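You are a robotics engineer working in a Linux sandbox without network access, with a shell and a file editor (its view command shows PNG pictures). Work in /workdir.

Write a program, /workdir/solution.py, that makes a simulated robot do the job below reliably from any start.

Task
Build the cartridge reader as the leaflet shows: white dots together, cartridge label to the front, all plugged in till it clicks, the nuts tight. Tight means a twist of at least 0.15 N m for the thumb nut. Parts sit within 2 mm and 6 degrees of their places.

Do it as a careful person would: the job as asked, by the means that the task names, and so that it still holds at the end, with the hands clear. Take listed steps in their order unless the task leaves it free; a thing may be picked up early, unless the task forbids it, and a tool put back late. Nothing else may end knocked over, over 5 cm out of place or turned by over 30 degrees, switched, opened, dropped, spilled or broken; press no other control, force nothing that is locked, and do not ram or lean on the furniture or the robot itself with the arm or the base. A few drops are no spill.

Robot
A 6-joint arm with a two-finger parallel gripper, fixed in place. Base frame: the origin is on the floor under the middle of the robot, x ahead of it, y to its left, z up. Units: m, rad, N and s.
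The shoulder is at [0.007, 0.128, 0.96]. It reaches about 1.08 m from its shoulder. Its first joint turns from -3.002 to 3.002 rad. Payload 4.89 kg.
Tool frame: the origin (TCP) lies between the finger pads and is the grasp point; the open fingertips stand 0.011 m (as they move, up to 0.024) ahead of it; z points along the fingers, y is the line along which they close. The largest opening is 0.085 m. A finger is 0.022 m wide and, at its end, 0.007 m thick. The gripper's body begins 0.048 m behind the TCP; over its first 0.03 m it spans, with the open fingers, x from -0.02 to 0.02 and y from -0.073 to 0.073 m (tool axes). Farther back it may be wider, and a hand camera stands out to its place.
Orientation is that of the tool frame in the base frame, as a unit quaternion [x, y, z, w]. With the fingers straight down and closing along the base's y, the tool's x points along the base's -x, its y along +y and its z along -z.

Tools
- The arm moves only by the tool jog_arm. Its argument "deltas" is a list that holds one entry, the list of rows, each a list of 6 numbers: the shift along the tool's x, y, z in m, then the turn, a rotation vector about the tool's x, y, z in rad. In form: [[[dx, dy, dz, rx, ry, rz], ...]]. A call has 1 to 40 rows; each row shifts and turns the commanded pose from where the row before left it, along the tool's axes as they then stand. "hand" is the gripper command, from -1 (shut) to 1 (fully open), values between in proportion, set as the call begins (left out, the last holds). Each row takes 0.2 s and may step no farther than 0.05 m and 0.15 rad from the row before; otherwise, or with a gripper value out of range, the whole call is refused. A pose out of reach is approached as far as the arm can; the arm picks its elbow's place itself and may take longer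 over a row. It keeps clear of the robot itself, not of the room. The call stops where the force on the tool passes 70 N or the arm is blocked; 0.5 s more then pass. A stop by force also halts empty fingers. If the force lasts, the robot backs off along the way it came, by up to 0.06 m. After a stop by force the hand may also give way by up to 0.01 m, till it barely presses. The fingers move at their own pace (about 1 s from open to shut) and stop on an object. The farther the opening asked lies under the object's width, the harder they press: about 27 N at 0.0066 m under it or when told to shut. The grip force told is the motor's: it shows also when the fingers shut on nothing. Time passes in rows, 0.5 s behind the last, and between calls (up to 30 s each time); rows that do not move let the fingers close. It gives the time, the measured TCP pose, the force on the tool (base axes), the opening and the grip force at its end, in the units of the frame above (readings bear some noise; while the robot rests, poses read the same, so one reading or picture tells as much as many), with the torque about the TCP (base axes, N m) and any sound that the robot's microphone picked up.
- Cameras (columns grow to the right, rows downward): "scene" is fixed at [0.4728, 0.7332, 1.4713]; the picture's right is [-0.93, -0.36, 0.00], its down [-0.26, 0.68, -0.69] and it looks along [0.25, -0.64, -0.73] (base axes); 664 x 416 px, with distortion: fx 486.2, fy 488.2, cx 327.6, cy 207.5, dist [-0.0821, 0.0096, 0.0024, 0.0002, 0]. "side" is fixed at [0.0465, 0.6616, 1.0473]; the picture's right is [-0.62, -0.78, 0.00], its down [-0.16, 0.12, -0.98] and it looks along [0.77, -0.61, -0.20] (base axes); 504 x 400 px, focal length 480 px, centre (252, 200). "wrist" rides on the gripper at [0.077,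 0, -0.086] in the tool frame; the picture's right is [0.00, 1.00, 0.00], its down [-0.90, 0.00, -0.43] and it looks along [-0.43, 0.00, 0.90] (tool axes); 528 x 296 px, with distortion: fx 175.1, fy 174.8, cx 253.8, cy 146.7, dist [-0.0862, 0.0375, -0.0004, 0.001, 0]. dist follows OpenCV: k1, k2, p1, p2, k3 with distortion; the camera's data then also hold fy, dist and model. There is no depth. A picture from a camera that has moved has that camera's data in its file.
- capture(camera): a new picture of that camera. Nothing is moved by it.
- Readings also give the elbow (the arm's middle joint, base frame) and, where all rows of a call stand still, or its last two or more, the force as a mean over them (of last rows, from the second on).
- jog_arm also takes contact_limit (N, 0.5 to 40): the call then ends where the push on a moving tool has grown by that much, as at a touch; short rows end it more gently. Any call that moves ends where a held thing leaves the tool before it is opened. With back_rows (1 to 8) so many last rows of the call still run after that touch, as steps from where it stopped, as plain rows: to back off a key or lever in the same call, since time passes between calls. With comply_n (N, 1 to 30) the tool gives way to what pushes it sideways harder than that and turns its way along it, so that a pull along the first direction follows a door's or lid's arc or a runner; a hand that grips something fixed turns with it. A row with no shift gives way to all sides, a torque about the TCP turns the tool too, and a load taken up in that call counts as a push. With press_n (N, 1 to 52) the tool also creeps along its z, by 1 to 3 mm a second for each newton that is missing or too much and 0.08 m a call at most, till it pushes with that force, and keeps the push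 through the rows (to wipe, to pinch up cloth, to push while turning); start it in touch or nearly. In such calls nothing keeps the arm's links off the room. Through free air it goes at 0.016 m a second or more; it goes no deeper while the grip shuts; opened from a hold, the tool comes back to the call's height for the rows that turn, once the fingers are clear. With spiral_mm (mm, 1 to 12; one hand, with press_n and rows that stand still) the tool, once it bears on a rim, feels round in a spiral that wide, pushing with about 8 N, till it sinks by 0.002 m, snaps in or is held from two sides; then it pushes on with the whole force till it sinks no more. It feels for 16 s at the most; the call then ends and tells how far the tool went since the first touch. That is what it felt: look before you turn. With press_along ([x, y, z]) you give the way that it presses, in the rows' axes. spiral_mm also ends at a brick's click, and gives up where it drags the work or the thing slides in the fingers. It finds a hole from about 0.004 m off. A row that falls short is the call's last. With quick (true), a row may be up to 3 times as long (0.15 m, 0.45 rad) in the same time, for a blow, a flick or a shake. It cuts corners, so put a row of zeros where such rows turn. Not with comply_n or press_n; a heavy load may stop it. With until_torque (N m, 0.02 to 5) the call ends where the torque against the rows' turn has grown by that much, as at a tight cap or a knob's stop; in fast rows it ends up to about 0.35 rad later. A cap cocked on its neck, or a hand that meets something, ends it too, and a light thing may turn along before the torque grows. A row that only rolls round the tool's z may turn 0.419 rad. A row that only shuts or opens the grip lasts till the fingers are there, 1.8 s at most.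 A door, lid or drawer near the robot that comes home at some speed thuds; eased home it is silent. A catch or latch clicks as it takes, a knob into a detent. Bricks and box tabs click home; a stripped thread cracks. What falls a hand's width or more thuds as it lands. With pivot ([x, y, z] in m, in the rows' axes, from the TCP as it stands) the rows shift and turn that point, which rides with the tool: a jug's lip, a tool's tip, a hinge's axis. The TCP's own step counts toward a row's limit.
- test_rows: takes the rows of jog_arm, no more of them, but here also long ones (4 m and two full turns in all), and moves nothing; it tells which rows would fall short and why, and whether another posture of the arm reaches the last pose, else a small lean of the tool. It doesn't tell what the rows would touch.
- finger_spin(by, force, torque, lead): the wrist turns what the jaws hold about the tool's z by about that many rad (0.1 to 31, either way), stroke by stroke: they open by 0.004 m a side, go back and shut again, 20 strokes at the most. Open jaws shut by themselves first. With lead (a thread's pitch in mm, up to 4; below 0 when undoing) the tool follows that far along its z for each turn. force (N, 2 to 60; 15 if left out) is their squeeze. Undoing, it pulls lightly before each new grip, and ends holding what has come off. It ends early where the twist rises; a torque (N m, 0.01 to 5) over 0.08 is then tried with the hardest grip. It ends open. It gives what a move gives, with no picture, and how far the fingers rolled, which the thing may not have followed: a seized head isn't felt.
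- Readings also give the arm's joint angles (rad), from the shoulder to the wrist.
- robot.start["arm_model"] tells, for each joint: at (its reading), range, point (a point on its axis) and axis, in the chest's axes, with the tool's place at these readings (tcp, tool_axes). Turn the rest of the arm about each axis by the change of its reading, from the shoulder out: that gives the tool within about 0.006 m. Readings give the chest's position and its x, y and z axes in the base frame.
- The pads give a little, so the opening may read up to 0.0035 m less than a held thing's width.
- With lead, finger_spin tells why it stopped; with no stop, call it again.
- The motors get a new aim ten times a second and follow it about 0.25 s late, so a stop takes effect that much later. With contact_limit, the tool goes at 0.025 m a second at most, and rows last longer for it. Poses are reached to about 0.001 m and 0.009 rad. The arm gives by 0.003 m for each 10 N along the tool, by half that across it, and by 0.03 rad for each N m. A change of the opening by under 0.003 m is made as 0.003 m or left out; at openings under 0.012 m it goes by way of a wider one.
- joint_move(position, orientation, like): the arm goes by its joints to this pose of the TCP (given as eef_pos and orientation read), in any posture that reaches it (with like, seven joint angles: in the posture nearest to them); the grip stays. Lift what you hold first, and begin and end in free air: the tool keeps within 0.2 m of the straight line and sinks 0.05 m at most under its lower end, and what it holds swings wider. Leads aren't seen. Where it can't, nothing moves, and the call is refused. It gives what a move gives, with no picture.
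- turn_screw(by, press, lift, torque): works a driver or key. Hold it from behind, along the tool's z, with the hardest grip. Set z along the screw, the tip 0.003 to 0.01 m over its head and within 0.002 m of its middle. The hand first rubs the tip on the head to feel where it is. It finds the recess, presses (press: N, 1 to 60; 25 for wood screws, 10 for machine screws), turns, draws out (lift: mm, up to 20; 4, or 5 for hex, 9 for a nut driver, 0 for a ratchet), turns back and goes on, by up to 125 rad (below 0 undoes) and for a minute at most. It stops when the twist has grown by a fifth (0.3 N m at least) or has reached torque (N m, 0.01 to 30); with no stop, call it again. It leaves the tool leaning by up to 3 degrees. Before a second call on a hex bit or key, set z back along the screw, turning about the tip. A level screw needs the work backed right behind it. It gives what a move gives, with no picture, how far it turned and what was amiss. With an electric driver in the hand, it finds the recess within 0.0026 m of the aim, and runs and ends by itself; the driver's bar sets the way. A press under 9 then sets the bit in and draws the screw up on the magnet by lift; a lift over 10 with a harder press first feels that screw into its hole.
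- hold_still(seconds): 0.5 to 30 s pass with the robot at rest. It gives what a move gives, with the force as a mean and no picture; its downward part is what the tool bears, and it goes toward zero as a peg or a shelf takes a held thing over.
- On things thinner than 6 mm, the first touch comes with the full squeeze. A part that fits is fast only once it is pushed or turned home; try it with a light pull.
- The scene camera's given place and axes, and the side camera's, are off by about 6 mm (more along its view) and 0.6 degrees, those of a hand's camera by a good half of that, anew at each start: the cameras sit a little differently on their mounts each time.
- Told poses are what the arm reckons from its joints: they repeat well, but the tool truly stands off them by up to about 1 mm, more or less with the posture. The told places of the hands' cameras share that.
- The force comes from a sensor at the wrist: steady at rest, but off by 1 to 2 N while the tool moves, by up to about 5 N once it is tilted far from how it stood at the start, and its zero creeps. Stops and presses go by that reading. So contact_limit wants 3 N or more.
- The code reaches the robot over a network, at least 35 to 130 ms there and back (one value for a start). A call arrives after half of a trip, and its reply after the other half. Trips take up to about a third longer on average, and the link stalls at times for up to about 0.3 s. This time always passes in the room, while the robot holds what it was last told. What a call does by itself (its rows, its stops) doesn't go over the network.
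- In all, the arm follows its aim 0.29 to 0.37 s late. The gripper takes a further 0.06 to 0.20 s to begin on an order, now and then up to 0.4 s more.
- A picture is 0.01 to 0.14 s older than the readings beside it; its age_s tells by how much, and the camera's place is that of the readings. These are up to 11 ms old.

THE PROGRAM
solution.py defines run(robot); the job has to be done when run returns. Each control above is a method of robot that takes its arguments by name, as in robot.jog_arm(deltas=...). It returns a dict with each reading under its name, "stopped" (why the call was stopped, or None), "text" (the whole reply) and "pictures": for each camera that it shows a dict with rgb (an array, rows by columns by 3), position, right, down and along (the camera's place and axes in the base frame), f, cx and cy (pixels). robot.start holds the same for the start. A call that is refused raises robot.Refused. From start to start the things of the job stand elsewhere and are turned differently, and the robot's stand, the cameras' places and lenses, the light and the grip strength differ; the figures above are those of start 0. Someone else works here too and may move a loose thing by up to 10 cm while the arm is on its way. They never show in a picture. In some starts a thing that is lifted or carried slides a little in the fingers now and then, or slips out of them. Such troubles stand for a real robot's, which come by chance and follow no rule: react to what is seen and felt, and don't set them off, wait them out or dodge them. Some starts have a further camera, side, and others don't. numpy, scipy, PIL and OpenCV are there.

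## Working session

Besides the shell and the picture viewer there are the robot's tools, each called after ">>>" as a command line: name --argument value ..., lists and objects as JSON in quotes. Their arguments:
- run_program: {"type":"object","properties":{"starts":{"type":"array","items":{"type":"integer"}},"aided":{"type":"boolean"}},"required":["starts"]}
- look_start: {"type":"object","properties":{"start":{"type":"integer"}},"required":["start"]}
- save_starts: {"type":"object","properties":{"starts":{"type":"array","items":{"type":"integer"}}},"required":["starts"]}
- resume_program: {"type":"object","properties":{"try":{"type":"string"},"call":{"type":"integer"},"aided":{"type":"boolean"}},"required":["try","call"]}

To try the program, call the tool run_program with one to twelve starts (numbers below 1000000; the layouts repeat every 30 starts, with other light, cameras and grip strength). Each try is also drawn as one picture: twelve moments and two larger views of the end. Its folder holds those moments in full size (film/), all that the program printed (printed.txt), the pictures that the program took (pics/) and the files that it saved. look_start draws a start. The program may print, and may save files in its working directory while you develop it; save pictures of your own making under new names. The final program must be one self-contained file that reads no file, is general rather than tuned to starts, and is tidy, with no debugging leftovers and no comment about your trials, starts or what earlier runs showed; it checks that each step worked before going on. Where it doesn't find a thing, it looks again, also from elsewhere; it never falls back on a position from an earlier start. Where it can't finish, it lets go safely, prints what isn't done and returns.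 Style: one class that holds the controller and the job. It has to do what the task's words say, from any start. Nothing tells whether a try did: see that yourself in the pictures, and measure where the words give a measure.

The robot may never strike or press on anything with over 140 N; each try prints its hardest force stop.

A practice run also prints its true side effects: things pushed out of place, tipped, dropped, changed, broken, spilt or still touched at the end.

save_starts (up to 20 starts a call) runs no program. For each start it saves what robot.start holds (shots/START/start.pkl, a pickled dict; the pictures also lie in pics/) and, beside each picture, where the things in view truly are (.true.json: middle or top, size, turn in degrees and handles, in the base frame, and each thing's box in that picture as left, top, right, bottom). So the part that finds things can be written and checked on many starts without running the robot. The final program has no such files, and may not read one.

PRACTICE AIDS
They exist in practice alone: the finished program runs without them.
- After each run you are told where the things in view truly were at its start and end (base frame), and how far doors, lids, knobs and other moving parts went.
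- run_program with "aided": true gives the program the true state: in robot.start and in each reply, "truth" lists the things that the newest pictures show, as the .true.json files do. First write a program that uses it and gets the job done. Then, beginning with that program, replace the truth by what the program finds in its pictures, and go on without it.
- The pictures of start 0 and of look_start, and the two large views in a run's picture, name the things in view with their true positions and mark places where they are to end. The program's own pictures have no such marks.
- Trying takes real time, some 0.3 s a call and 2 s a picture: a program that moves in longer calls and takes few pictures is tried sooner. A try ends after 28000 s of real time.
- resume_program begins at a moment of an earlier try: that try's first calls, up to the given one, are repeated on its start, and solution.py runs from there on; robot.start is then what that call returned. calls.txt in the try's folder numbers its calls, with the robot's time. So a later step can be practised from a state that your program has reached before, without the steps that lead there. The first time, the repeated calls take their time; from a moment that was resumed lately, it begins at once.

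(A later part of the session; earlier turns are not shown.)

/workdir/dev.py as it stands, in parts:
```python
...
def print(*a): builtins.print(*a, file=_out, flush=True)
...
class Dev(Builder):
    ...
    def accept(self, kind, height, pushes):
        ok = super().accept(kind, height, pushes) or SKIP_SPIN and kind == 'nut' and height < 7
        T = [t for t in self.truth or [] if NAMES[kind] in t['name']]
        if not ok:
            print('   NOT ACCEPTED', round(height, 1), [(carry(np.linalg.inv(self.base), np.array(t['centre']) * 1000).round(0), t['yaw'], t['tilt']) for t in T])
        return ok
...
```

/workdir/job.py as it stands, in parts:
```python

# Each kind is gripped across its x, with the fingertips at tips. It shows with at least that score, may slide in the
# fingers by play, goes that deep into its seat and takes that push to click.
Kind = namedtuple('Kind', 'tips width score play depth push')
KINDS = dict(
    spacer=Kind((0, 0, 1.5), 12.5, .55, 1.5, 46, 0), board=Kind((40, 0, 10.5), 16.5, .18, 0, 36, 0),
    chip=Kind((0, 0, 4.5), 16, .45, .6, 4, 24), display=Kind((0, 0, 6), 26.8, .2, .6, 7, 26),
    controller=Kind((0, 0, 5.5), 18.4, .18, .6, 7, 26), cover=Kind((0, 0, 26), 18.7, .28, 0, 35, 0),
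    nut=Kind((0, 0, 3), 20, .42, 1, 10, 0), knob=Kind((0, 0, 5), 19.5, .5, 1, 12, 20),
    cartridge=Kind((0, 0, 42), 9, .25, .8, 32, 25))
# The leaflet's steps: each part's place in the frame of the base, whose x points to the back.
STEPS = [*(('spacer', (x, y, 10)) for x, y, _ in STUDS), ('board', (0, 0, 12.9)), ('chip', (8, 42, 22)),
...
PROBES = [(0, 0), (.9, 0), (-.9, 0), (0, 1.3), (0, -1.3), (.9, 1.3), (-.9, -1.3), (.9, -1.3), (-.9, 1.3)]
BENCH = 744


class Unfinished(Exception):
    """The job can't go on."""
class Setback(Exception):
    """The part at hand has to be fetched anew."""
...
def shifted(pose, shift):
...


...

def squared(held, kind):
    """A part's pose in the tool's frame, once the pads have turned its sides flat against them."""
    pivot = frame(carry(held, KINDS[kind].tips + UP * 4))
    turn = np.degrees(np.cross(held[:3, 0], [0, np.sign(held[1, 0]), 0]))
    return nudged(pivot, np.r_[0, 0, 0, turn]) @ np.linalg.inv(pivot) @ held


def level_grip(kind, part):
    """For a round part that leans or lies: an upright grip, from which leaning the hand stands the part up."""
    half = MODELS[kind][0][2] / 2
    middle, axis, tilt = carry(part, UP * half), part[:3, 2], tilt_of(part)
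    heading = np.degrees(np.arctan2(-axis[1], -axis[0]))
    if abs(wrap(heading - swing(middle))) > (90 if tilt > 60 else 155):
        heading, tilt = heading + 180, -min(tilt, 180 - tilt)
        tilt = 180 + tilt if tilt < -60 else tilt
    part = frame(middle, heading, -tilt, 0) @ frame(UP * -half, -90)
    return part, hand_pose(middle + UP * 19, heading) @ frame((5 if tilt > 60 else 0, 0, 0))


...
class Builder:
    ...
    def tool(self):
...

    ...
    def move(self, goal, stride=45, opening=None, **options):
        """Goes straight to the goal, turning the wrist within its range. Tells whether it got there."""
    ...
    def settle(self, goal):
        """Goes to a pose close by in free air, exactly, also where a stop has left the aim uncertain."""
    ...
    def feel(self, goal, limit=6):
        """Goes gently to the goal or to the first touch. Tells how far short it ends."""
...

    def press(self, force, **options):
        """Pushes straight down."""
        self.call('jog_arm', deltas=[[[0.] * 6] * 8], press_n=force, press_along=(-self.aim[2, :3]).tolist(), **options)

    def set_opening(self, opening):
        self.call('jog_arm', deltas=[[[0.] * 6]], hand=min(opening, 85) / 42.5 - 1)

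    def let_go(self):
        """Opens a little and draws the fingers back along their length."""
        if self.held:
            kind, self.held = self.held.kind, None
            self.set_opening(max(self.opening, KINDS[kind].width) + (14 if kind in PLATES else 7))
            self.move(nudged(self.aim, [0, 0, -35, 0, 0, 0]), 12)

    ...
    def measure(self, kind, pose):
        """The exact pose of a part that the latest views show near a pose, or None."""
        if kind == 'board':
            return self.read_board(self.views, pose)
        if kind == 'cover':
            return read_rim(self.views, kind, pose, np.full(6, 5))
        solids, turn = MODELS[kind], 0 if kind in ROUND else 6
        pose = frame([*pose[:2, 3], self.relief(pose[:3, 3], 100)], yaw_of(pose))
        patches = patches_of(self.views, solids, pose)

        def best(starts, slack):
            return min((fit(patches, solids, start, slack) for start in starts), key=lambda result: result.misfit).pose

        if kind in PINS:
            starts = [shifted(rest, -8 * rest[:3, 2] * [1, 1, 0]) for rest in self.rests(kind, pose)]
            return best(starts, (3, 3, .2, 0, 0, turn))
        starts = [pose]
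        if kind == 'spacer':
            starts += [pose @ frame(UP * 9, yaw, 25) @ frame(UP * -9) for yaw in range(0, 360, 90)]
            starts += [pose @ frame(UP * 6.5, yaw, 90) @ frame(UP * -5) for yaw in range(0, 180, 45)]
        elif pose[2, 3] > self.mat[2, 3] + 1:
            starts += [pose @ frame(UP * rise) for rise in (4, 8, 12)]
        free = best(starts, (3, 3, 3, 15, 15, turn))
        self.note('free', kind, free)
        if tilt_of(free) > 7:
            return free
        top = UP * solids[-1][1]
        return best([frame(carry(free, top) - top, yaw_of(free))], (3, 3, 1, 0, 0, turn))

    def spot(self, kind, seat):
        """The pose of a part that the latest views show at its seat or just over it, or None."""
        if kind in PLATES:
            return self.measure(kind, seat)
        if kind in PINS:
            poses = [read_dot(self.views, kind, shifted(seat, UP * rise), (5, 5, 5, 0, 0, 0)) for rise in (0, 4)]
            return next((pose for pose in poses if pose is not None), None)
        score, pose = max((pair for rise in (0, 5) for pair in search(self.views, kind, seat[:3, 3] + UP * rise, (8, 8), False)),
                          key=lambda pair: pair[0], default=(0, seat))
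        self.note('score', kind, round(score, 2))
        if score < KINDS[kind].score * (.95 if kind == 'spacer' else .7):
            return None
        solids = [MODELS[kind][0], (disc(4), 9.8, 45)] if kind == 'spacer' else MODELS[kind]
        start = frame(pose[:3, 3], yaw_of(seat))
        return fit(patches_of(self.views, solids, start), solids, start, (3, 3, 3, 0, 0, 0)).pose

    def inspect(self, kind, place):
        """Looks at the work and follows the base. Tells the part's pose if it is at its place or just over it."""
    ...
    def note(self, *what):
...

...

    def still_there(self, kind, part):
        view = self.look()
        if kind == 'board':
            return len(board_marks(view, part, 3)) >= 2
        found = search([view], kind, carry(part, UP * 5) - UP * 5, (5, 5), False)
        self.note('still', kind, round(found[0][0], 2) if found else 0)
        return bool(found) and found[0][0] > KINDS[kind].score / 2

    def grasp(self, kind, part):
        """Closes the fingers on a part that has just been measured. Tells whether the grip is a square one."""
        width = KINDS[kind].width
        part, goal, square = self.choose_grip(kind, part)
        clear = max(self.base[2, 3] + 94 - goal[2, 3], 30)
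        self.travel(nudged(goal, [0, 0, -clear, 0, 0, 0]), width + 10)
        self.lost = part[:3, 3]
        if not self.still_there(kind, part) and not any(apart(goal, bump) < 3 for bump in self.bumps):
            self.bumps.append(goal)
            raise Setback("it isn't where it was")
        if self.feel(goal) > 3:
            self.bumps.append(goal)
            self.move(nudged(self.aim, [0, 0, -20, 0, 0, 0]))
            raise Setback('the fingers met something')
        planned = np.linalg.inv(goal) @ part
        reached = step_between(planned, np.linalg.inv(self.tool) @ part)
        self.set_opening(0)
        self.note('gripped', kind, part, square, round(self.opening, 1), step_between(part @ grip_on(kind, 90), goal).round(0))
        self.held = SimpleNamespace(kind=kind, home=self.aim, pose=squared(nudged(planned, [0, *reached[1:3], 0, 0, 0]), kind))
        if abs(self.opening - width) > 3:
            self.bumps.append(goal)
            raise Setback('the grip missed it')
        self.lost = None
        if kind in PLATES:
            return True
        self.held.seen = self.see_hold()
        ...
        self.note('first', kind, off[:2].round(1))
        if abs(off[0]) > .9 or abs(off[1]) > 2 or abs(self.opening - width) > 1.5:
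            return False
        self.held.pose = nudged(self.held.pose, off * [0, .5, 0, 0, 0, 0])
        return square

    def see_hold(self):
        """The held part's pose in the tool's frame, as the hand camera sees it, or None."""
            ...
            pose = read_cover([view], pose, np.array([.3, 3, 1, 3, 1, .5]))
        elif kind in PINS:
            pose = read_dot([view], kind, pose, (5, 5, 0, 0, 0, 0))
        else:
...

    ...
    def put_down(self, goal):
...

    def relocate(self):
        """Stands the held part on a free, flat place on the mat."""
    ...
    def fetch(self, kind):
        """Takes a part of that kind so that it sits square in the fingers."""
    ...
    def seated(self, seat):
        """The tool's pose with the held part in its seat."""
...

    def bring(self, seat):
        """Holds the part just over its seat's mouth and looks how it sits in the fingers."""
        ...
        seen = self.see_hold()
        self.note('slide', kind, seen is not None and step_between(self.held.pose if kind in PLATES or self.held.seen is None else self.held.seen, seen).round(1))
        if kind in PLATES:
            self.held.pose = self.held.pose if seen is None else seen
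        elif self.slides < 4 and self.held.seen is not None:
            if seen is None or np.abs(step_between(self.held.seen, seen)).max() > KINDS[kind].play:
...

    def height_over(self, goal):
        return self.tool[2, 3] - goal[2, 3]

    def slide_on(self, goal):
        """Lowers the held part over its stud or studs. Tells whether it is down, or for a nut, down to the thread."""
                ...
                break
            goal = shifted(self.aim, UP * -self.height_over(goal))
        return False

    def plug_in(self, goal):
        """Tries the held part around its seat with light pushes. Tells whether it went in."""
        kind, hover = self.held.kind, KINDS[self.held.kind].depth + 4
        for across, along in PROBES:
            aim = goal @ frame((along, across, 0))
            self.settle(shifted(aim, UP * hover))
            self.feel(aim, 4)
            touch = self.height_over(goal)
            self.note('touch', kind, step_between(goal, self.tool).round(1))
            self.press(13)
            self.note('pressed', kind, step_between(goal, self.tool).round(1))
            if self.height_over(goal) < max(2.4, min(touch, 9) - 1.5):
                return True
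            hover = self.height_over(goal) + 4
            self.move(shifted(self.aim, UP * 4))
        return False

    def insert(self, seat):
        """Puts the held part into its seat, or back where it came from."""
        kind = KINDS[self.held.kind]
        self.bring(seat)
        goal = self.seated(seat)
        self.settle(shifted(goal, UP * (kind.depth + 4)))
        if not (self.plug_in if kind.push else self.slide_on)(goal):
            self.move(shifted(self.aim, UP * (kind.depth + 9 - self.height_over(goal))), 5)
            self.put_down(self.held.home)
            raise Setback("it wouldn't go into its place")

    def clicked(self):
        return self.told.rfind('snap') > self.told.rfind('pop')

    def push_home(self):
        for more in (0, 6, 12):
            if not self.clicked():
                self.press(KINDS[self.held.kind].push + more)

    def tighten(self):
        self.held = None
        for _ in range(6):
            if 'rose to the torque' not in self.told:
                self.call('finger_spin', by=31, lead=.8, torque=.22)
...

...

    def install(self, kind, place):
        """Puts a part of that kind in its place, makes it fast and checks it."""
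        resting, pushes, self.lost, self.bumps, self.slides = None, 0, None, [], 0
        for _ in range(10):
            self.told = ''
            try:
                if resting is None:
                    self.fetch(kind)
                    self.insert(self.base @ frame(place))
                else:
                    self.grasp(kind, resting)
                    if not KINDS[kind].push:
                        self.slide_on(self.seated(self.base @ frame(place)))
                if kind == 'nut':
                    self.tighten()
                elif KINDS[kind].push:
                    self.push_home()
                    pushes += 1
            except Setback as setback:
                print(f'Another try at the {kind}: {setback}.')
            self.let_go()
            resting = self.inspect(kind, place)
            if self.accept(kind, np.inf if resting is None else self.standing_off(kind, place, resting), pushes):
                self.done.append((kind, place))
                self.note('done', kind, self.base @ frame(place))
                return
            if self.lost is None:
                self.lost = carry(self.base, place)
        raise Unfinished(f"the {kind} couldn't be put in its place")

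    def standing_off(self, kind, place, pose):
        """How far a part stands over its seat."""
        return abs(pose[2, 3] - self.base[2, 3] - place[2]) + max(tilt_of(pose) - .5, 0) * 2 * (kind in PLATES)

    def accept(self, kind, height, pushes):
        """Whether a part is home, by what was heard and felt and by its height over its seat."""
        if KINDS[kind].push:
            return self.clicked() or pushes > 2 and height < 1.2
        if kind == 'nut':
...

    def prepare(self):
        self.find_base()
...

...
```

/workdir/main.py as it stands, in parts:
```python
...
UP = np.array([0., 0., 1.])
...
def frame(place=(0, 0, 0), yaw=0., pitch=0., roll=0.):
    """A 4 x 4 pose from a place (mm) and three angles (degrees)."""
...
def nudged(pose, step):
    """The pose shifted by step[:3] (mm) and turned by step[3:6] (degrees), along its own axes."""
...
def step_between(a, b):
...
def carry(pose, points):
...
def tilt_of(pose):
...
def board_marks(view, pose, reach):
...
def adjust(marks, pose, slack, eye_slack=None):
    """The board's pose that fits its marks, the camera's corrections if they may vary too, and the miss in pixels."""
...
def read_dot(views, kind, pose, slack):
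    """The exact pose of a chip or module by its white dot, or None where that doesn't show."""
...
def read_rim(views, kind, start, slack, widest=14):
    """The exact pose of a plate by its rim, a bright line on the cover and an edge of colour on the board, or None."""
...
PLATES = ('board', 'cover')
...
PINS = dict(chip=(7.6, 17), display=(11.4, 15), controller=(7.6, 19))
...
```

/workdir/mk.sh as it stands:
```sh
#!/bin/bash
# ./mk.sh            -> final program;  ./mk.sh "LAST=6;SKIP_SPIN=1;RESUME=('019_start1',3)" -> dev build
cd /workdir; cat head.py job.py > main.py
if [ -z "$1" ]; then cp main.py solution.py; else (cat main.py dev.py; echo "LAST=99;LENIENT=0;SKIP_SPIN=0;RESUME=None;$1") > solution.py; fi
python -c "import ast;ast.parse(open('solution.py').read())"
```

```bash
cd /workdir && export OPENBLAS_NUM_THREADS=1 && python - <<'E'
s=open('job.py').read()
def rep(a,b,n=1):
    global s
    assert s.count(a)==n,(a,s.count(a))
    s=s.replace(a,b)
def cut(a,b,new=''):
    global s
    i=s.index(a); j=s.index(b,i); s=s[:i]+new+s[j:]
cut("# Each kind is gripped","# The leaflet's steps",'''# Each kind is gripped across its x, with the fingertips at tips. It shows with at least that score, may slide in the
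# fingers by play and goes that deep into its seat. A plug has bitten once so little is left, and takes that push.
Kind = namedtuple('Kind', 'tips width score play depth bite push', defaults=(0, 0))
KINDS = dict(
    spacer=Kind((0, 0, 1.5), 12.5, .55, 1.5, 46), board=Kind((40, 0, 10.5), 16.5, .18, 0, 36),
    chip=Kind((0, 0, 4.5), 16, .45, .6, 4, 2.2, 24), display=Kind((0, 0, 6), 26.8, .2, .6, 7, 4.2, 26),
    controller=Kind((0, 0, 5.5), 18.4, .18, .6, 7, 4.2, 26), cover=Kind((0, 0, 26), 18.7, .28, 0, 35),
    nut=Kind((0, 0, 3), 20, .42, 1, 10), knob=Kind((0, 0, 5), 19.5, .5, 1, 12, 3, 20),
    cartridge=Kind((0, 0, 42), 9, .25, .8, 32, 7, 25))
''')
rep("BENCH = 744\n","BENCH = 744\n# How far the arm gives under a push from below, in mm for each newton.\nGIVE = .48\n")
cut("def squared(","def level_grip")
rep('''press_along=(-self.aim[2, :3]).tolist(), **options)
''','''press_along=(-self.aim[2, :3]).tolist(), **options)
        if not self.reply['stopped']:
            self.aim = shifted(self.aim, UP * -GIVE * self.reply['ft_force'][2])
''')
rep('''        """Opens a little and draws the fingers back along their length."""
        if self.held:
            kind, self.held = self.held.kind, None
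''','''        """Eases off, opens a little and draws the fingers back along their length."""
        if self.held:
            kind, self.held = self.held.kind, None
            if self.aim[2, 3] < self.tool[2, 3] - 2:
                self.move(shifted(self.tool, -UP))
''')
cut("    def still_there","    def grasp")
cut("        if not self.still_there","        if self.feel(goal) > 3:")
rep("pose=squared(nudged(planned, [0, *reached[1:3], 0, 0, 0]), kind))","pose=nudged(planned, [0, *reached[1:3], 0, 0, 0]))")
cut("        if abs(off[0]) > .9","    def see_hold",'''        return square and abs(off[0]) < .9 and abs(off[1]) < 2 and abs(self.opening - width) < 1.5

''')
cut("        if kind == 'board':\n            for reach in (12","        elif kind in PINS:\n            pose = read_dot([view]",'''        if kind in PLATES:
            pose = read_rim([view], kind, pose, np.array([.5, 3, 3, 3, 2 if kind == 'board' else .5, .5]), 8)
            marks = board_marks(view, pose, 3) if kind == 'board' and pose is not None else []
            if marks:
                pose = adjust(marks, pose, np.array([.3, 1, .5, 1, .5, .5]))[0]
''')
cut("        elif self.slides < 4","    def height_over",'''        elif self.slides < 3 and seen is not None:
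            before = [pose for pose in (self.held.pose, self.held.seen) if pose is not None]
            if all(np.abs(step_between(pose, seen)).max() > KINDS[kind].play for pose in before):
                self.slides += 1
                self.put_down(self.held.home)
                raise Setback('it slid in the fingers')

''')
rep("self.note('slide', kind, seen is not None and step_between(self.held.pose if kind in PLATES or self.held.seen is None else self.held.seen, seen).round(1))",
    "self.note('slide', kind, seen is not None and step_between(self.held.pose, seen).round(1))")
rep("goal = shifted(self.aim, UP * -self.height_over(goal))","goal = shifted(self.tool, UP * -self.height_over(goal))")
cut("    def plug_in","    def tighten",'''    def plug_in(self, goal):
        """Tries the held part around its seat with light pushes, and pushes it home where it gives."""
        kind = KINDS[self.held.kind]
        hover = kind.depth + 4
        for across, along in PROBES:
            aim = goal @ frame((along, across, 0))
            self.settle(shifted(aim, UP * hover))
            self.feel(aim, 4)
            touch = self.height_over(goal)
            self.note('touch', self.held.kind, step_between(goal, self.tool).round(1))
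            self.press(13)
            self.note('pressed', self.held.kind, step_between(goal, self.tool).round(1))
            if self.clicked() or self.height_over(goal) < max(kind.bite, min(touch, kind.bite + 4) - 2.4):
                return self.push_home()
            hover = self.height_over(goal) + 4
            self.move(shifted(self.tool, UP * 4))
        return False

    def clicked(self):
        return self.told.rfind('snap') > self.told.rfind('pop')

    def push_home(self):
        """Pushes the held plug till it clicks. Tells whether it did."""
        for more in (0, 6, 10):
            if not self.clicked():
                self.press(KINDS[self.held.kind].push + more)
        return self.clicked()

    def insert(self, seat):
        """Puts the held part into its seat, or back where it came from unless it hangs on the studs."""
        kind = KINDS[self.held.kind]
        self.bring(seat)
        goal = self.seated(seat)
        self.settle(shifted(goal, UP * (kind.depth + 4)))
        if not (self.plug_in if kind.push else self.slide_on)(goal):
            if kind.push or self.height_over(goal) > kind.depth - 7:
                self.move(shifted(self.tool, UP * (kind.depth + 9 - self.height_over(goal))), 5)
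                self.put_down(self.held.home)
            raise Setback("it wouldn't go into its place")

    def reseat(self, kind, part, seat):
        """Takes hold of a part that rests over its seat and brings it home, or else takes a plug away again."""
        self.grasp(kind, part)
        if not KINDS[kind].push:
            self.slide_on(self.seated(seat))
        elif not self.push_home():
            self.move(shifted(self.tool, UP * (KINDS[kind].depth + 9)), 5)
            self.relocate()

''')
cut("    def install","    def prepare",'''    def install(self, kind, place):
        """Puts a part of that kind in its place, makes it fast and checks it."""
        resting, self.lost, self.bumps, self.slides = None, None, [], 0
        for _ in range(10):
            self.told = ''
            try:
                if resting is None:
                    self.fetch(kind)
                    self.insert(self.base @ frame(place))
                else:
                    self.reseat(kind, resting, self.base @ frame(place))
                if kind == 'nut':
                    self.tighten()
            except Setback as setback:
                print(f'Another try at the {kind}: {setback}.')
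            self.let_go()
            resting = self.inspect(kind, place)
            if self.accept(kind, np.inf if resting is None else self.standing_off(kind, place, resting)):
                self.done.append((kind, place))
                self.note('done', kind, self.base @ frame(place))
                return
            if self.lost is None:
                self.lost = carry(self.base, place)
        raise Unfinished(f"the {kind} couldn't be put in its place")

    def standing_off(self, kind, place, pose):
        """How far a part stands over its seat."""
        return abs(pose[2, 3] - self.base[2, 3] - place[2]) + max(tilt_of(pose) - .5, 0) * 2 * (kind in PLATES)

    def accept(self, kind, height):
        """Whether a part is home, by what was heard and felt and by its height over its seat."""
        if KINDS[kind].push:
            return self.clicked()
        if kind == 'nut':
            return 'rose to the torque' in self.told and height < 1.2
        return height < 2

''')
open('job.py','w').write(s)
s=open('dev.py').read()
s=s.replace("def accept(self, kind, height, pushes):","def accept(self, kind, height):").replace("super().accept(kind, height, pushes)","super().accept(kind, height)")
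open('dev.py','w').write(s)
E
./mk.sh "SKIP_SPIN=1"; python -m pyflakes main.py 2>&1 | head; grep -h " slide " runs/024_*/out.txt | grep -vE "board|cover" | awk '{$1="";$2="";print}' | sed 's/\[ /[/' | awk '{k=$2; a=$3; gsub(/\[/,"",a); if (a=="False" || (a<0?-a:a)>.45 || ($4<0?-$4:$4)>.45) print}' | sort | head -60
```

```text
python3.13: No module named pyflakes
  slide cartridge [0. -0.5 -0. 0. -0. -0. ]
  slide controller [0. -2.1 0. 0. -0. -0. ]
  slide display False
  slide display False
  slide display False
  slide display False
  slide display False
  slide knob [0. 0.8 -0. 0. 0. -0. ]
  slide knob [0. 0.9 -0. -0. -0. -0. ]
  slide knob [0. 1.3 -0. 0. -0. 0. ]
  slide knob [0. 1.7 -0. -0. -0. -0. ]
  slide knob [0. 1.8 0. 0. 0. 0. ]
  slide spacer [-0. -0.5 0. -0. 0. 0. ]
  slide spacer [-0. -0.6 0. 0. 0. -0. ]
  slide spacer [0. 0.5 -0. 0. 0. -0. ]
```

>>> run_program --starts '[21,22,24,25,27,28,29,2,14,17,18,19]' --aided true

```text
start 21: the program ran to its end; ended at 873 s after 625 calls; force stops 0; side effects: none; picture: runs/028_start21/film.png
truly, at the start (base frame, m): spacer middle [0.632, 0.102, 0.749], turned 94.0 degrees; spacer middle [0.617, -0.017, 0.745], turned -103.0 degrees; spacer middle [0.632, 0.048, 0.749], turned 93.0 degrees; spacer middle [0.675, -0.01, 0.749], turned 54.0 degrees; reader board middle [0.85, 0.201, 0.771], turned -90.0 degrees; clear cover middle [0.854, -0.202, 0.761], turned -173.0 degrees; memory chip middle [0.751, 0.156, 0.748], turned -36.0 degrees; memory chip middle [0.645, -0.067, 0.748], turned -167.0 degrees; controller module middle [0.636, 0.277, 0.751], turned -49.0 degrees; display module middle [0.706, 0.222, 0.75], turned -103.0 degrees; thumb nut middle [0.735, -0.154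, 0.75], turned -90.0 degrees; thumb nut middle [0.735, -0.209, 0.75], turned -90.0 degrees; thumb nut middle [0.675, -0.154, 0.75], turned -90.0 degrees; thumb nut middle [0.675, -0.209, 0.75], turned -90.0 degrees; menu knob middle [0.675, -0.343, 0.749], turned 107.0 degrees; game cartridge middle [0.735, -0.276, 0.773], turned -90.0 degrees
truly, at the end (base frame, m): reader board middle [0.786, -0.014, 0.784], turned -90.0 degrees; clear cover middle [0.786, -0.014, 0.783], turned -90.0 degrees; memory chip middle [0.758, 0.028, 0.77], turned -90.0 degrees; memory chip middle [0.794, 0.028, 0.77], turned -91.0 degrees; controller module middle [0.794, -0.024, 0.775], turned -90.0 degrees; display module middle [0.756, -0.024, 0.774], turned -90.0 degrees; thumb nut middle [0.837, -0.089, 0.801], turned -89.0 degrees; thumb nut middle [0.838, 0.061, 0.801], turned -73.0 degrees; thumb nut middle [0.734, 0.061, 0.801], turned -92.0 degrees; thumb nut middle [0.733, -0.089, 0.801], turned -96.0 degrees; menu knob middle [0.774, -0.064, 0.8], turned -33.0 degrees; game cartridge middle [0.826, -0.014, 0.798], turned -90.0 degrees; reader base middle [0.786, -0.014, 0.772], turned -90.0 degrees; reader kit mat middle [0.775, -0.014, 0.746], turned -90.0 degrees; cartridge reader leaflet middle [1.126, 0.054, 0.873], turned -97.0 degrees

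start 22: the program ran to its end; ended at 814 s after 638 calls; force stops 0; side effects: none; picture: runs/028_start22/film.png
truly, at the start (base frame, m): spacer middle [0.583, 0.007, 0.749], turned -149.0 degrees; spacer middle [0.62, 0.045, 0.749], turned 176.0 degrees; spacer middle [0.583, 0.179, 0.749], turned -162.0 degrees; spacer middle [0.577, -0.14, 0.749], turned -88.0 degrees; reader board middle [0.814, 0.239, 0.771], turned -64.0 degrees; clear cover middle [0.8, -0.229, 0.761], turned -90.0 degrees; memory chip middle [0.678, 0.167, 0.748], turned -30.0 degrees; memory chip middle [0.616, 0.1, 0.748], turned -27.0 degrees; controller module middle [0.593, 0.259, 0.751], turned -180.0 degrees; display module middle [0.625, 0.211, 0.75], turned -90.0 degrees; thumb nut middle [0.679, -0.137, 0.75], turned 125.0 degrees; thumb nut middle [0.685, -0.209, 0.75], turned -90.0 degrees; thumb nut middle [0.625, -0.154, 0.75], turned -90.0 degrees; thumb nut middle [0.625, -0.209, 0.75], turned -90.0 degrees; menu knob middle [0.586, -0.328, 0.751], turned 51.0 degrees; game cartridge middle [0.685, -0.276, 0.773], turned -90.0 degrees
truly, at the end (base frame, m): spacer middle [0.683, 0.061, 0.759], turned -149.0 degrees; spacer middle [0.787, -0.088, 0.759], turned 136.0 degrees; spacer middle [0.788, 0.061, 0.759], turned -153.0 degrees; spacer middle [0.684, -0.089, 0.759], turned -98.0 degrees; reader board middle [0.736, -0.014, 0.784], turned -90.0 degrees; clear cover middle [0.736, -0.014, 0.783], turned -90.0 degrees; memory chip middle [0.708, 0.028, 0.77], turned -90.0 degrees; memory chip middle [0.744, 0.028, 0.77], turned -89.0 degrees; controller module middle [0.744, -0.024, 0.775], turned -89.0 degrees; display module middle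 [0.706, -0.024, 0.774], turned -90.0 degrees; thumb nut middle [0.788, -0.088, 0.801], turned 162.0 degrees; thumb nut middle [0.787, 0.062, 0.801], turned -75.0 degrees; thumb nut middle [0.683, 0.061, 0.801], turned -98.0 degrees; thumb nut middle [0.684, -0.089, 0.801], turned -99.0 degrees; menu knob middle [0.724, -0.064, 0.8], turned 52.0 degrees; game cartridge middle [0.776, -0.014, 0.798], turned -90.0 degrees

start 24: the program ran to its end; ended at 900 s after 663 calls; force stops 0; side effects: none; picture: runs/028_start24/film.png
truly, at the start (base frame, m): spacer middle [0.535, 0.174, 0.749], turned 55.0 degrees; spacer middle [0.581, 0.191, 0.749], turned -25.0 degrees; spacer middle [0.582, -0.008, 0.749], turned 89.0 degrees; spacer middle [0.541, 0.025, 0.749], turned 145.0 degrees; reader board middle [0.761, 0.291, 0.768], turned -179.0 degrees; clear cover middle [0.792, -0.128, 0.761], turned 76.0 degrees; memory chip middle [0.622, 0.207, 0.748], turned 139.0 degrees; memory chip middle [0.573, 0.278, 0.748], turned 152.0 degrees; controller module middle [0.635, 0.311, 0.751], turned -90.0 degrees; display module middle [0.55, 0.33, 0.75], turned -6.0 degrees; thumb nut middle [0.618, -0.049, 0.75], turned 85.0 degrees; thumb nut middle [0.635, -0.109, 0.75], turned -90.0 degrees; thumb nut middle [0.575, -0.054, 0.75], turned -90.0 degrees; thumb nut middle [0.575, -0.109, 0.75], turned -90.0 degrees; menu knob middle [0.718, -0.257, 0.747], turned 6.0 degrees; game cartridge middle [0.635, -0.176, 0.773], turned -90.0 degrees
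truly, at the end (base frame, m): spacer middle [0.739, 0.012, 0.759], turned 65.0 degrees; spacer middle [0.635, 0.162, 0.759], turned -18.0 degrees; spacer middle [0.738, 0.162, 0.759], turned 96.0 degrees; spacer middle [0.634, 0.012, 0.759], turned 156.0 degrees; reader board middle [0.687, 0.087, 0.784], turned -90.0 degrees; clear cover middle [0.687, 0.087, 0.783], turned -90.0 degrees; memory chip middle [0.659, 0.129, 0.77], turned -90.0 degrees; memory chip middle [0.695, 0.129, 0.77], turned -90.0 degrees; controller module middle [0.695, 0.076, 0.775], turned -90.0 degrees; display module middle [0.657, 0.077, 0.774], turned -90.0 degrees; thumb nut middle [0.634, 0.162, 0.801], turned 92.0 degrees; thumb nut middle [0.738, 0.012, 0.801], turned 136.0 degrees; thumb nut middle [0.738, 0.162, 0.801], turned -88.0 degrees; thumb nut middle [0.634, 0.012, 0.801], turned 157.0 degrees; menu knob middle [0.675, 0.037, 0.8], turned 3.0 degrees; game cartridge middle [0.727, 0.087, 0.798], turned -90.0 degrees

start 25: the program ran to its end; ended at 622 s after 449 calls; force stops 0; side effects: none; picture: runs/028_start25/film.png
truly, at the start (base frame, m): spacer middle [0.487, 0.151, 0.749], turned 152.0 degrees; spacer middle [0.487, 0.055, 0.749], turned -78.0 degrees; spacer middle [0.535, -0.031, 0.749], turned 1.0 degrees; spacer middle [0.467, -0.122, 0.745], turned -9.0 degrees; reader board middle [0.72, 0.262, 0.771], turned 144.0 degrees; clear cover middle [0.7, -0.179, 0.761], turned -90.0 degrees; memory chip middle [0.585, 0.164, 0.748], turned -89.0 degrees; memory chip middle [0.53, 0.045, 0.748], turned 4.0 degrees; controller module middle [0.574, 0.255, 0.751], turned 136.0 degrees; display module middle [0.494, 0.328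, 0.75], turned 104.0 degrees; thumb nut middle [0.595, -0.088, 0.75], turned 94.0 degrees; thumb nut middle [0.585, -0.159, 0.75], turned -90.0 degrees; thumb nut middle [0.518, -0.095, 0.75], turned 54.0 degrees; thumb nut middle [0.525, -0.159, 0.75], turned -90.0 degrees; menu knob middle [0.477, -0.34, 0.747], turned 96.0 degrees; game cartridge middle [0.585, -0.226, 0.773], turned -90.0 degrees
truly, at the end (base frame, m): spacer middle [0.584, 0.111, 0.759], turned 159.0 degrees; spacer middle [0.688, -0.039, 0.759], turned -76.0 degrees; spacer middle [0.688, 0.111, 0.759], turned 0.0 degrees; spacer middle [0.584, -0.039, 0.759], turned -45.0 degrees; reader board middle [0.587, 0.254, 0.764], turned 136.0 degrees; clear cover middle [0.7, -0.179, 0.761], turned -90.0 degrees; memory chip middle [0.612, 0.219, 0.75], turned 137.0 degrees; memory chip middle [0.637, 0.245, 0.75], turned 137.0 degrees; controller module middle [0.575, 0.255, 0.756], turned 136.0 degrees; display module middle [0.601, 0.283, 0.754], turned 136.0 degrees; thumb nut middle [0.595, -0.088, 0.75], turned 94.0 degrees; thumb nut middle [0.585, -0.159, 0.75], turned -90.0 degrees; thumb nut middle [0.518, -0.095, 0.75], turned 53.0 degrees; thumb nut middle [0.525, -0.159, 0.75], turned -90.0 degrees; menu knob middle [0.477, -0.34, 0.747], turned 96.0 degrees; game cartridge middle [0.585, -0.226, 0.773], turned -90.0 degrees

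start 27: the program ran to its end; ended at 769 s after 550 calls; force stops 0; side effects: none; picture: runs/028_start27/film.png
truly, at the start (base frame, m): spacer middle [0.477, 0.068, 0.749], turned 82.0 degrees; spacer middle [0.478, 0.126, 0.749], turned -72.0 degrees; spacer middle [0.483, 0.014, 0.749], turned 4.0 degrees; spacer middle [0.536, 0.0, 0.749], turned 21.0 degrees; reader board middle [0.716, 0.233, 0.771], turned 159.0 degrees; clear cover middle [0.7, -0.179, 0.761], turned -90.0 degrees; memory chip middle [0.587, 0.155, 0.748], turned -17.0 degrees; memory chip middle [0.472, 0.183, 0.748], turned -138.0 degrees; controller module middle [0.585, 0.261, 0.751], turned -90.0 degrees; display module middle [0.494, 0.302, 0.75], turned 82.0 degrees; thumb nut middle [0.585, -0.104, 0.75], turned -90.0 degrees; thumb nut middle [0.585, -0.159, 0.75], turned -90.0 degrees; thumb nut middle [0.525, -0.104, 0.75], turned -90.0 degrees; thumb nut middle [0.505, -0.179, 0.75], turned -53.0 degrees; menu knob middle [0.702, -0.316, 0.747], turned 25.0 degrees; game cartridge middle [0.585, -0.226, 0.773], turned -90.0 degrees
truly, at the end (base frame, m): spacer middle [0.688, -0.039, 0.759], turned 91.0 degrees; spacer middle [0.584, 0.111, 0.759], turned -72.0 degrees; spacer middle [0.584, -0.039, 0.759], turned 3.0 degrees; spacer middle [0.688, 0.111, 0.759], turned 10.0 degrees; reader board middle [0.636, 0.036, 0.784], turned -90.0 degrees; clear cover middle [0.633, 0.067, 0.797], turned -91.0 degrees; memory chip middle [0.644, 0.078, 0.77], turned -90.0 degrees; memory chip middle [0.608, 0.078, 0.77], turned -90.0 degrees; controller module middle [0.644, 0.026, 0.774], turned -90.0 degrees; display module middle [0.606, 0.026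, 0.774], turned -90.0 degrees; thumb nut middle [0.585, -0.104, 0.75], turned -90.0 degrees; thumb nut middle [0.585, -0.159, 0.75], turned -90.0 degrees; thumb nut middle [0.525, -0.104, 0.75], turned -90.0 degrees; thumb nut middle [0.505, -0.179, 0.75], turned -53.0 degrees; menu knob middle [0.702, -0.316, 0.747], turned 25.0 degrees; game cartridge middle [0.585, -0.226, 0.773], turned -90.0 degrees

start 28: the program ran to its end; ended at 934 s after 679 calls; force stops 0; side effects: none; picture: runs/028_start28/film.png
truly, at the start (base frame, m): spacer middle [0.615, 0.227, 0.745], turned 90.0 degrees; spacer middle [0.64, 0.074, 0.749], turned 76.0 degrees; spacer middle [0.634, 0.386, 0.749], turned -16.0 degrees; spacer middle [0.635, 0.111, 0.749], turned 119.0 degrees; reader board middle [0.85, 0.401, 0.771], turned -90.0 degrees; clear cover middle [0.878, -0.023, 0.761], turned -63.0 degrees; memory chip middle [0.722, 0.35, 0.748], turned 19.0 degrees; memory chip middle [0.686, 0.285, 0.748], turned 115.0 degrees; controller module middle [0.749, 0.457, 0.751], turned -153.0 degrees; display module middle [0.675, 0.411, 0.75], turned -90.0 degrees; thumb nut middle [0.726, 0.033, 0.75], turned 8.0 degrees; thumb nut middle [0.735, -0.009, 0.75], turned -90.0 degrees; thumb nut middle [0.675, 0.046, 0.75], turned -90.0 degrees; thumb nut middle [0.691, -0.023, 0.75], turned -104.0 degrees; menu knob middle [0.63, -0.125, 0.751], turned 161.0 degrees; game cartridge middle [0.735, -0.076, 0.773], turned -90.0 degrees
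truly, at the end (base frame, m): spacer middle [0.734, 0.111, 0.759], turned 111.0 degrees; spacer middle [0.838, 0.111, 0.759], turned 62.0 degrees; spacer middle [0.733, 0.26, 0.759], turned -2.0 degrees; spacer middle [0.837, 0.261, 0.759], turned 109.0 degrees; reader board middle [0.786, 0.186, 0.784], turned -90.0 degrees; clear cover middle [0.786, 0.186, 0.783], turned -90.0 degrees; memory chip middle [0.757, 0.228, 0.77], turned -89.0 degrees; memory chip middle [0.793, 0.228, 0.77], turned -89.0 degrees; controller module middle [0.794, 0.176, 0.775], turned -90.0 degrees; display module middle [0.756, 0.176, 0.774], turned -90.0 degrees; thumb nut middle [0.733, 0.261, 0.801], turned 14.0 degrees; thumb nut middle [0.838, 0.111, 0.801], turned -57.0 degrees; thumb nut middle [0.837, 0.261, 0.801], turned -75.0 degrees; thumb nut middle [0.734, 0.111, 0.801], turned -103.0 degrees; menu knob middle [0.774, 0.136, 0.8], turned 165.0 degrees; game cartridge middle [0.826, 0.186, 0.798], turned -89.0 degrees

start 29: the program ran to its end; ended at 875 s after 659 calls; force stops 0; side effects: none; picture: runs/028_start29/film.png
truly, at the start (base frame, m): spacer middle [0.637, 0.117, 0.749], turned -137.0 degrees; spacer middle [0.584, 0.067, 0.749], turned -119.0 degrees; spacer middle [0.597, 0.229, 0.749], turned -174.0 degrees; spacer middle [0.644, 0.15, 0.749], turned -151.0 degrees; reader board middle [0.8, 0.351, 0.771], turned -90.0 degrees; clear cover middle [0.8, -0.079, 0.761], turned -90.0 degrees; memory chip middle [0.685, 0.286, 0.748], turned -90.0 degrees; memory chip middle [0.59, 0.14, 0.748], turned -130.0 degrees; controller module middle [0.604, 0.422, 0.751], turned -169.0 degrees; display module middle [0.581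, 0.361, 0.748], turned 83.0 degrees; thumb nut middle [0.685, -0.004, 0.75], turned -90.0 degrees; thumb nut middle [0.685, -0.059, 0.75], turned -90.0 degrees; thumb nut middle [0.608, 0.002, 0.75], turned -125.0 degrees; thumb nut middle [0.625, -0.059, 0.75], turned -90.0 degrees; menu knob middle [0.73, -0.252, 0.747], turned -72.0 degrees; game cartridge middle [0.685, -0.126, 0.773], turned -90.0 degrees
truly, at the end (base frame, m): spacer middle [0.684, 0.061, 0.759], turned -67.0 degrees; spacer middle [0.788, 0.211, 0.759], turned -115.0 degrees; spacer middle [0.788, 0.061, 0.759], turned 178.0 degrees; spacer middle [0.684, 0.211, 0.759], turned -155.0 degrees; reader board middle [0.736, 0.136, 0.784], turned -90.0 degrees; clear cover middle [0.736, 0.136, 0.783], turned -90.0 degrees; memory chip middle [0.708, 0.178, 0.77], turned -90.0 degrees; memory chip middle [0.744, 0.178, 0.77], turned -90.0 degrees; controller module middle [0.744, 0.125, 0.774], turned -90.0 degrees; display module middle [0.706, 0.126, 0.774], turned -90.0 degrees; thumb nut middle [0.684, 0.061, 0.801], turned -79.0 degrees; thumb nut middle [0.788, 0.211, 0.801], turned -62.0 degrees; thumb nut middle [0.684, 0.211, 0.801], turned -126.0 degrees; thumb nut middle [0.788, 0.061, 0.801], turned -87.0 degrees; menu knob middle [0.724, 0.086, 0.8], turned -73.0 degrees; game cartridge middle [0.776, 0.136, 0.798], turned -90.0 degrees

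start 2: the program ran to its end; ended at 942 s after 659 calls; force stops 0; side effects: none; picture: runs/028_start2/film.png
truly, at the start (base frame, m): spacer middle [0.574, 0.068, 0.749], turned -139.0 degrees; spacer middle [0.521, 0.0, 0.747], turned 109.0 degrees; spacer middle [0.542, 0.047, 0.749], turned 145.0 degrees; spacer middle [0.56, -0.017, 0.749], turned 77.0 degrees; reader board middle [0.762, 0.262, 0.768], turned -179.0 degrees; clear cover middle [0.777, -0.177, 0.761], turned 109.0 degrees; memory chip middle [0.635, 0.186, 0.748], turned -90.0 degrees; memory chip middle [0.53, 0.186, 0.748], turned -162.0 degrees; controller module middle [0.635, 0.261, 0.751], turned -90.0 degrees; display module middle [0.515, 0.33, 0.748], turned -46.0 degrees; thumb nut middle [0.635, -0.104, 0.75], turned -90.0 degrees; thumb nut middle [0.635, -0.159, 0.75], turned -90.0 degrees; thumb nut middle [0.58, -0.115, 0.75], turned 25.0 degrees; thumb nut middle [0.565, -0.172, 0.75], turned 131.0 degrees; menu knob middle [0.687, -0.322, 0.747], turned -117.0 degrees; game cartridge middle [0.635, -0.226, 0.773], turned -90.0 degrees
truly, at the end (base frame, m): spacer middle [0.634, -0.039, 0.759], turned -75.0 degrees; spacer middle [0.738, -0.04, 0.759], turned 149.0 degrees; reader board middle [0.686, 0.035, 0.784], turned -90.0 degrees; clear cover middle [0.686, 0.035, 0.783], turned -90.0 degrees; memory chip middle [0.658, 0.077, 0.77], turned -90.0 degrees; memory chip middle [0.694, 0.077, 0.77], turned -90.0 degrees; controller module middle [0.694, 0.025, 0.774], turned -90.0 degrees; display module middle [0.656, 0.025, 0.774], turned -90.0 degrees; thumb nut middle [0.737, -0.039, 0.801], turned -90.0 degrees; thumb nut middle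 [0.634, 0.111, 0.801], turned 148.0 degrees; thumb nut middle [0.738, 0.111, 0.801], turned 29.0 degrees; thumb nut middle [0.634, -0.04, 0.801], turned 125.0 degrees; menu knob middle [0.674, -0.015, 0.8], turned -110.0 degrees; game cartridge middle [0.726, 0.035, 0.798], turned -90.0 degrees; reader base middle [0.685, 0.036, 0.772], turned -90.0 degrees; reader kit mat middle [0.675, 0.036, 0.746], turned -90.0 degrees

start 14: the program ran to its end; ended at 898 s after 636 calls; force stops 0; side effects: none; picture: runs/028_start14/film.png
truly, at the start (base frame, m): spacer middle [0.59, 0.168, 0.749], turned 102.0 degrees; spacer middle [0.59, 0.059, 0.749], turned -150.0 degrees; spacer middle [0.595, -0.021, 0.749], turned 106.0 degrees; spacer middle [0.581, 0.009, 0.749], turned 100.0 degrees; reader board middle [0.804, 0.277, 0.768], turned -5.0 degrees; clear cover middle [0.8, -0.179, 0.761], turned -90.0 degrees; memory chip middle [0.685, 0.186, 0.748], turned -90.0 degrees; memory chip middle [0.587, 0.203, 0.748], turned -11.0 degrees; controller module middle [0.571, 0.284, 0.748], turned -76.0 degrees; display module middle [0.603, 0.351, 0.748], turned -179.0 degrees; thumb nut middle [0.685, -0.104, 0.75], turned -90.0 degrees; thumb nut middle [0.685, -0.159, 0.75], turned -90.0 degrees; thumb nut middle [0.625, -0.104, 0.75], turned -90.0 degrees; thumb nut middle [0.623, -0.142, 0.75], turned -168.0 degrees; menu knob middle [0.619, -0.294, 0.747], turned 29.0 degrees; game cartridge middle [0.685, -0.226, 0.773], turned -90.0 degrees
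truly, at the end (base frame, m): spacer middle [0.789, 0.111, 0.759], turned 110.0 degrees; spacer middle [0.685, -0.039, 0.759], turned -143.0 degrees; spacer middle [0.788, -0.039, 0.759], turned 94.0 degrees; spacer middle [0.685, 0.111, 0.759], turned 100.0 degrees; reader board middle [0.736, 0.035, 0.784], turned -90.0 degrees; clear cover middle [0.736, 0.035, 0.783], turned -90.0 degrees; memory chip middle [0.744, 0.077, 0.77], turned -90.0 degrees; memory chip middle [0.708, 0.077, 0.77], turned -90.0 degrees; controller module middle [0.744, 0.025, 0.775], turned -90.0 degrees; display module middle [0.706, 0.025, 0.774], turned -90.0 degrees; thumb nut middle [0.788, -0.039, 0.801], turned -88.0 degrees; thumb nut middle [0.788, 0.111, 0.801], turned -71.0 degrees; thumb nut middle [0.684, 0.111, 0.801], turned -91.0 degrees; thumb nut middle [0.684, -0.039, 0.801], turned -166.0 degrees; menu knob middle [0.724, -0.015, 0.8], turned 32.0 degrees; game cartridge middle [0.776, 0.035, 0.798], turned -90.0 degrees

start 17: the program ran to its end; ended at 931 s after 667 calls; force stops 0; side effects: none; picture: runs/028_start17/film.png
truly, at the start (base frame, m): spacer middle [0.698, 0.081, 0.749], turned -60.0 degrees; spacer middle [0.694, 0.003, 0.749], turned -6.0 degrees; spacer middle [0.728, 0.251, 0.749], turned 25.0 degrees; spacer middle [0.743, 0.066, 0.749], turned -143.0 degrees; reader board middle [0.9, 0.351, 0.771], turned -90.0 degrees; clear cover middle [0.887, -0.067, 0.761], turned -98.0 degrees; memory chip middle [0.771, 0.259, 0.748], turned -178.0 degrees; memory chip middle [0.667, 0.285, 0.746], turned -125.0 degrees; controller module middle [0.785, 0.361, 0.751], turned -90.0 degrees; display module middle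 [0.671, 0.394, 0.748], turned 67.0 degrees; thumb nut middle [0.785, -0.004, 0.75], turned -90.0 degrees; thumb nut middle [0.785, -0.059, 0.75], turned -90.0 degrees; thumb nut middle [0.725, -0.004, 0.75], turned -90.0 degrees; thumb nut middle [0.71, -0.053, 0.75], turned 56.0 degrees; menu knob middle [0.704, -0.103, 0.751], turned 54.0 degrees; game cartridge middle [0.785, -0.126, 0.773], turned -90.0 degrees
truly, at the end (base frame, m): spacer middle [0.888, 0.061, 0.759], turned -71.0 degrees; spacer middle [0.784, 0.061, 0.759], turned 25.0 degrees; reader board middle [0.836, 0.136, 0.784], turned -90.0 degrees; clear cover middle [0.836, 0.136, 0.783], turned -90.0 degrees; memory chip middle [0.844, 0.178, 0.77], turned -90.0 degrees; memory chip middle [0.808, 0.178, 0.77], turned -90.0 degrees; controller module middle [0.844, 0.126, 0.774], turned -90.0 degrees; display module middle [0.806, 0.126, 0.774], turned -90.0 degrees; thumb nut middle [0.888, 0.061, 0.801], turned -78.0 degrees; thumb nut middle [0.783, 0.211, 0.801], turned -60.0 degrees; thumb nut middle [0.887, 0.211, 0.801], turned -84.0 degrees; thumb nut middle [0.784, 0.061, 0.801], turned 23.0 degrees; menu knob middle [0.824, 0.086, 0.8], turned 48.0 degrees; game cartridge middle [0.876, 0.136, 0.798], turned -90.0 degrees; reader base middle [0.835, 0.136, 0.772], turned -90.0 degrees; reader kit mat middle [0.825, 0.136, 0.746], turned -90.0 degrees

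start 18: the program ran to its end; ended at 362 s after 262 calls; force stops 0; side effects: none; picture: runs/028_start18/film.png
truly, at the start (base frame, m): spacer middle [0.621, -0.077, 0.747], turned 158.0 degrees; spacer middle [0.677, 0.138, 0.749], turned -121.0 degrees; spacer middle [0.709, -0.073, 0.749], turned -75.0 degrees; spacer middle [0.636, 0.14, 0.749], turned -149.0 degrees; reader board middle [0.876, 0.328, 0.769], turned 172.0 degrees; clear cover middle [0.85, -0.179, 0.761], turned -90.0 degrees; memory chip middle [0.801, 0.151, 0.748], turned -160.0 degrees; memory chip middle [0.631, 0.019, 0.748], turned -11.0 degrees; controller module middle [0.747, 0.309, 0.751], turned 129.0 degrees; display module middle [0.632, 0.27, 0.75], turned -1.0 degrees; thumb nut middle [0.75, -0.115, 0.75], turned 44.0 degrees; thumb nut middle [0.735, -0.159, 0.75], turned -90.0 degrees; thumb nut middle [0.675, -0.104, 0.75], turned -90.0 degrees; thumb nut middle [0.686, -0.173, 0.75], turned -31.0 degrees; menu knob middle [0.693, -0.339, 0.747], turned 114.0 degrees; game cartridge middle [0.735, -0.226, 0.773], turned -90.0 degrees
truly, at the end (base frame, m): spacer middle [0.733, -0.039, 0.759], turned 138.0 degrees; spacer middle [0.733, 0.111, 0.759], turned -114.0 degrees; spacer middle [0.837, -0.039, 0.759], turned -88.0 degrees; spacer middle [0.837, 0.111, 0.759], turned -155.0 degrees; reader board middle [0.823, 0.251, 0.75], turned 173.0 degrees; clear cover middle [0.85, -0.179, 0.761], turned -90.0 degrees; memory chip middle [0.801, 0.151, 0.748], turned -160.0 degrees; memory chip middle [0.631, 0.019, 0.748], turned -11.0 degrees; controller module middle [0.747, 0.31, 0.751], turned 129.0 degrees; display module middle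 [0.632, 0.27, 0.75], turned -1.0 degrees; thumb nut middle [0.75, -0.115, 0.75], turned 44.0 degrees; thumb nut middle [0.735, -0.159, 0.75], turned -90.0 degrees; thumb nut middle [0.675, -0.104, 0.75], turned -90.0 degrees; thumb nut middle [0.686, -0.173, 0.75], turned -31.0 degrees; menu knob middle [0.693, -0.339, 0.747], turned 114.0 degrees; game cartridge middle [0.735, -0.226, 0.773], turned -90.0 degrees

start 19: the program ran to its end; ended at 1180 s after 844 calls; force stops 0; side effects: none; picture: runs/028_start19/film.png
truly, at the start (base frame, m): spacer middle [0.495, 0.251, 0.749], turned -119.0 degrees; spacer middle [0.527, 0.169, 0.749], turned -95.0 degrees; spacer middle [0.595, 0.296, 0.749], turned 99.0 degrees; spacer middle [0.479, 0.084, 0.749], turned 158.0 degrees; reader board middle [0.71, 0.322, 0.771], turned -42.0 degrees; clear cover middle [0.7, -0.129, 0.761], turned -90.0 degrees; memory chip middle [0.593, 0.222, 0.748], turned 44.0 degrees; memory chip middle [0.475, 0.156, 0.746], turned -71.0 degrees; controller module middle [0.47, 0.335, 0.75], turned 49.0 degrees; display module middle [0.525, 0.311, 0.75], turned -90.0 degrees; thumb nut middle [0.585, -0.054, 0.75], turned -90.0 degrees; thumb nut middle [0.585, -0.109, 0.75], turned -90.0 degrees; thumb nut middle [0.528, -0.044, 0.75], turned 6.0 degrees; thumb nut middle [0.525, -0.109, 0.75], turned -90.0 degrees; menu knob middle [0.501, -0.147, 0.751], turned -176.0 degrees; game cartridge middle [0.585, -0.176, 0.773], turned -90.0 degrees
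truly, at the end (base frame, m): spacer middle [0.584, 0.011, 0.759], turned -118.0 degrees; spacer middle [0.688, 0.011, 0.759], turned -100.0 degrees; spacer middle [0.687, 0.161, 0.759], turned 99.0 degrees; reader board middle [0.636, 0.086, 0.784], turned -90.0 degrees; clear cover middle [0.636, 0.086, 0.783], turned -90.0 degrees; memory chip middle [0.643, 0.128, 0.77], turned -89.0 degrees; memory chip middle [0.607, 0.128, 0.77], turned -90.0 degrees; controller module middle [0.644, 0.076, 0.775], turned -89.0 degrees; display module middle [0.606, 0.075, 0.774], turned -90.0 degrees; thumb nut middle [0.688, 0.011, 0.801], turned -87.0 degrees; thumb nut middle [0.687, 0.161, 0.801], turned -38.0 degrees; thumb nut middle [0.583, 0.161, 0.801], turned 31.0 degrees; thumb nut middle [0.584, 0.011, 0.801], turned -98.0 degrees; menu knob middle [0.624, 0.036, 0.8], turned 178.0 degrees; game cartridge middle [0.676, 0.086, 0.798], turned -90.0 degrees; reader base middle [0.635, 0.086, 0.772], turned -90.0 degrees
```

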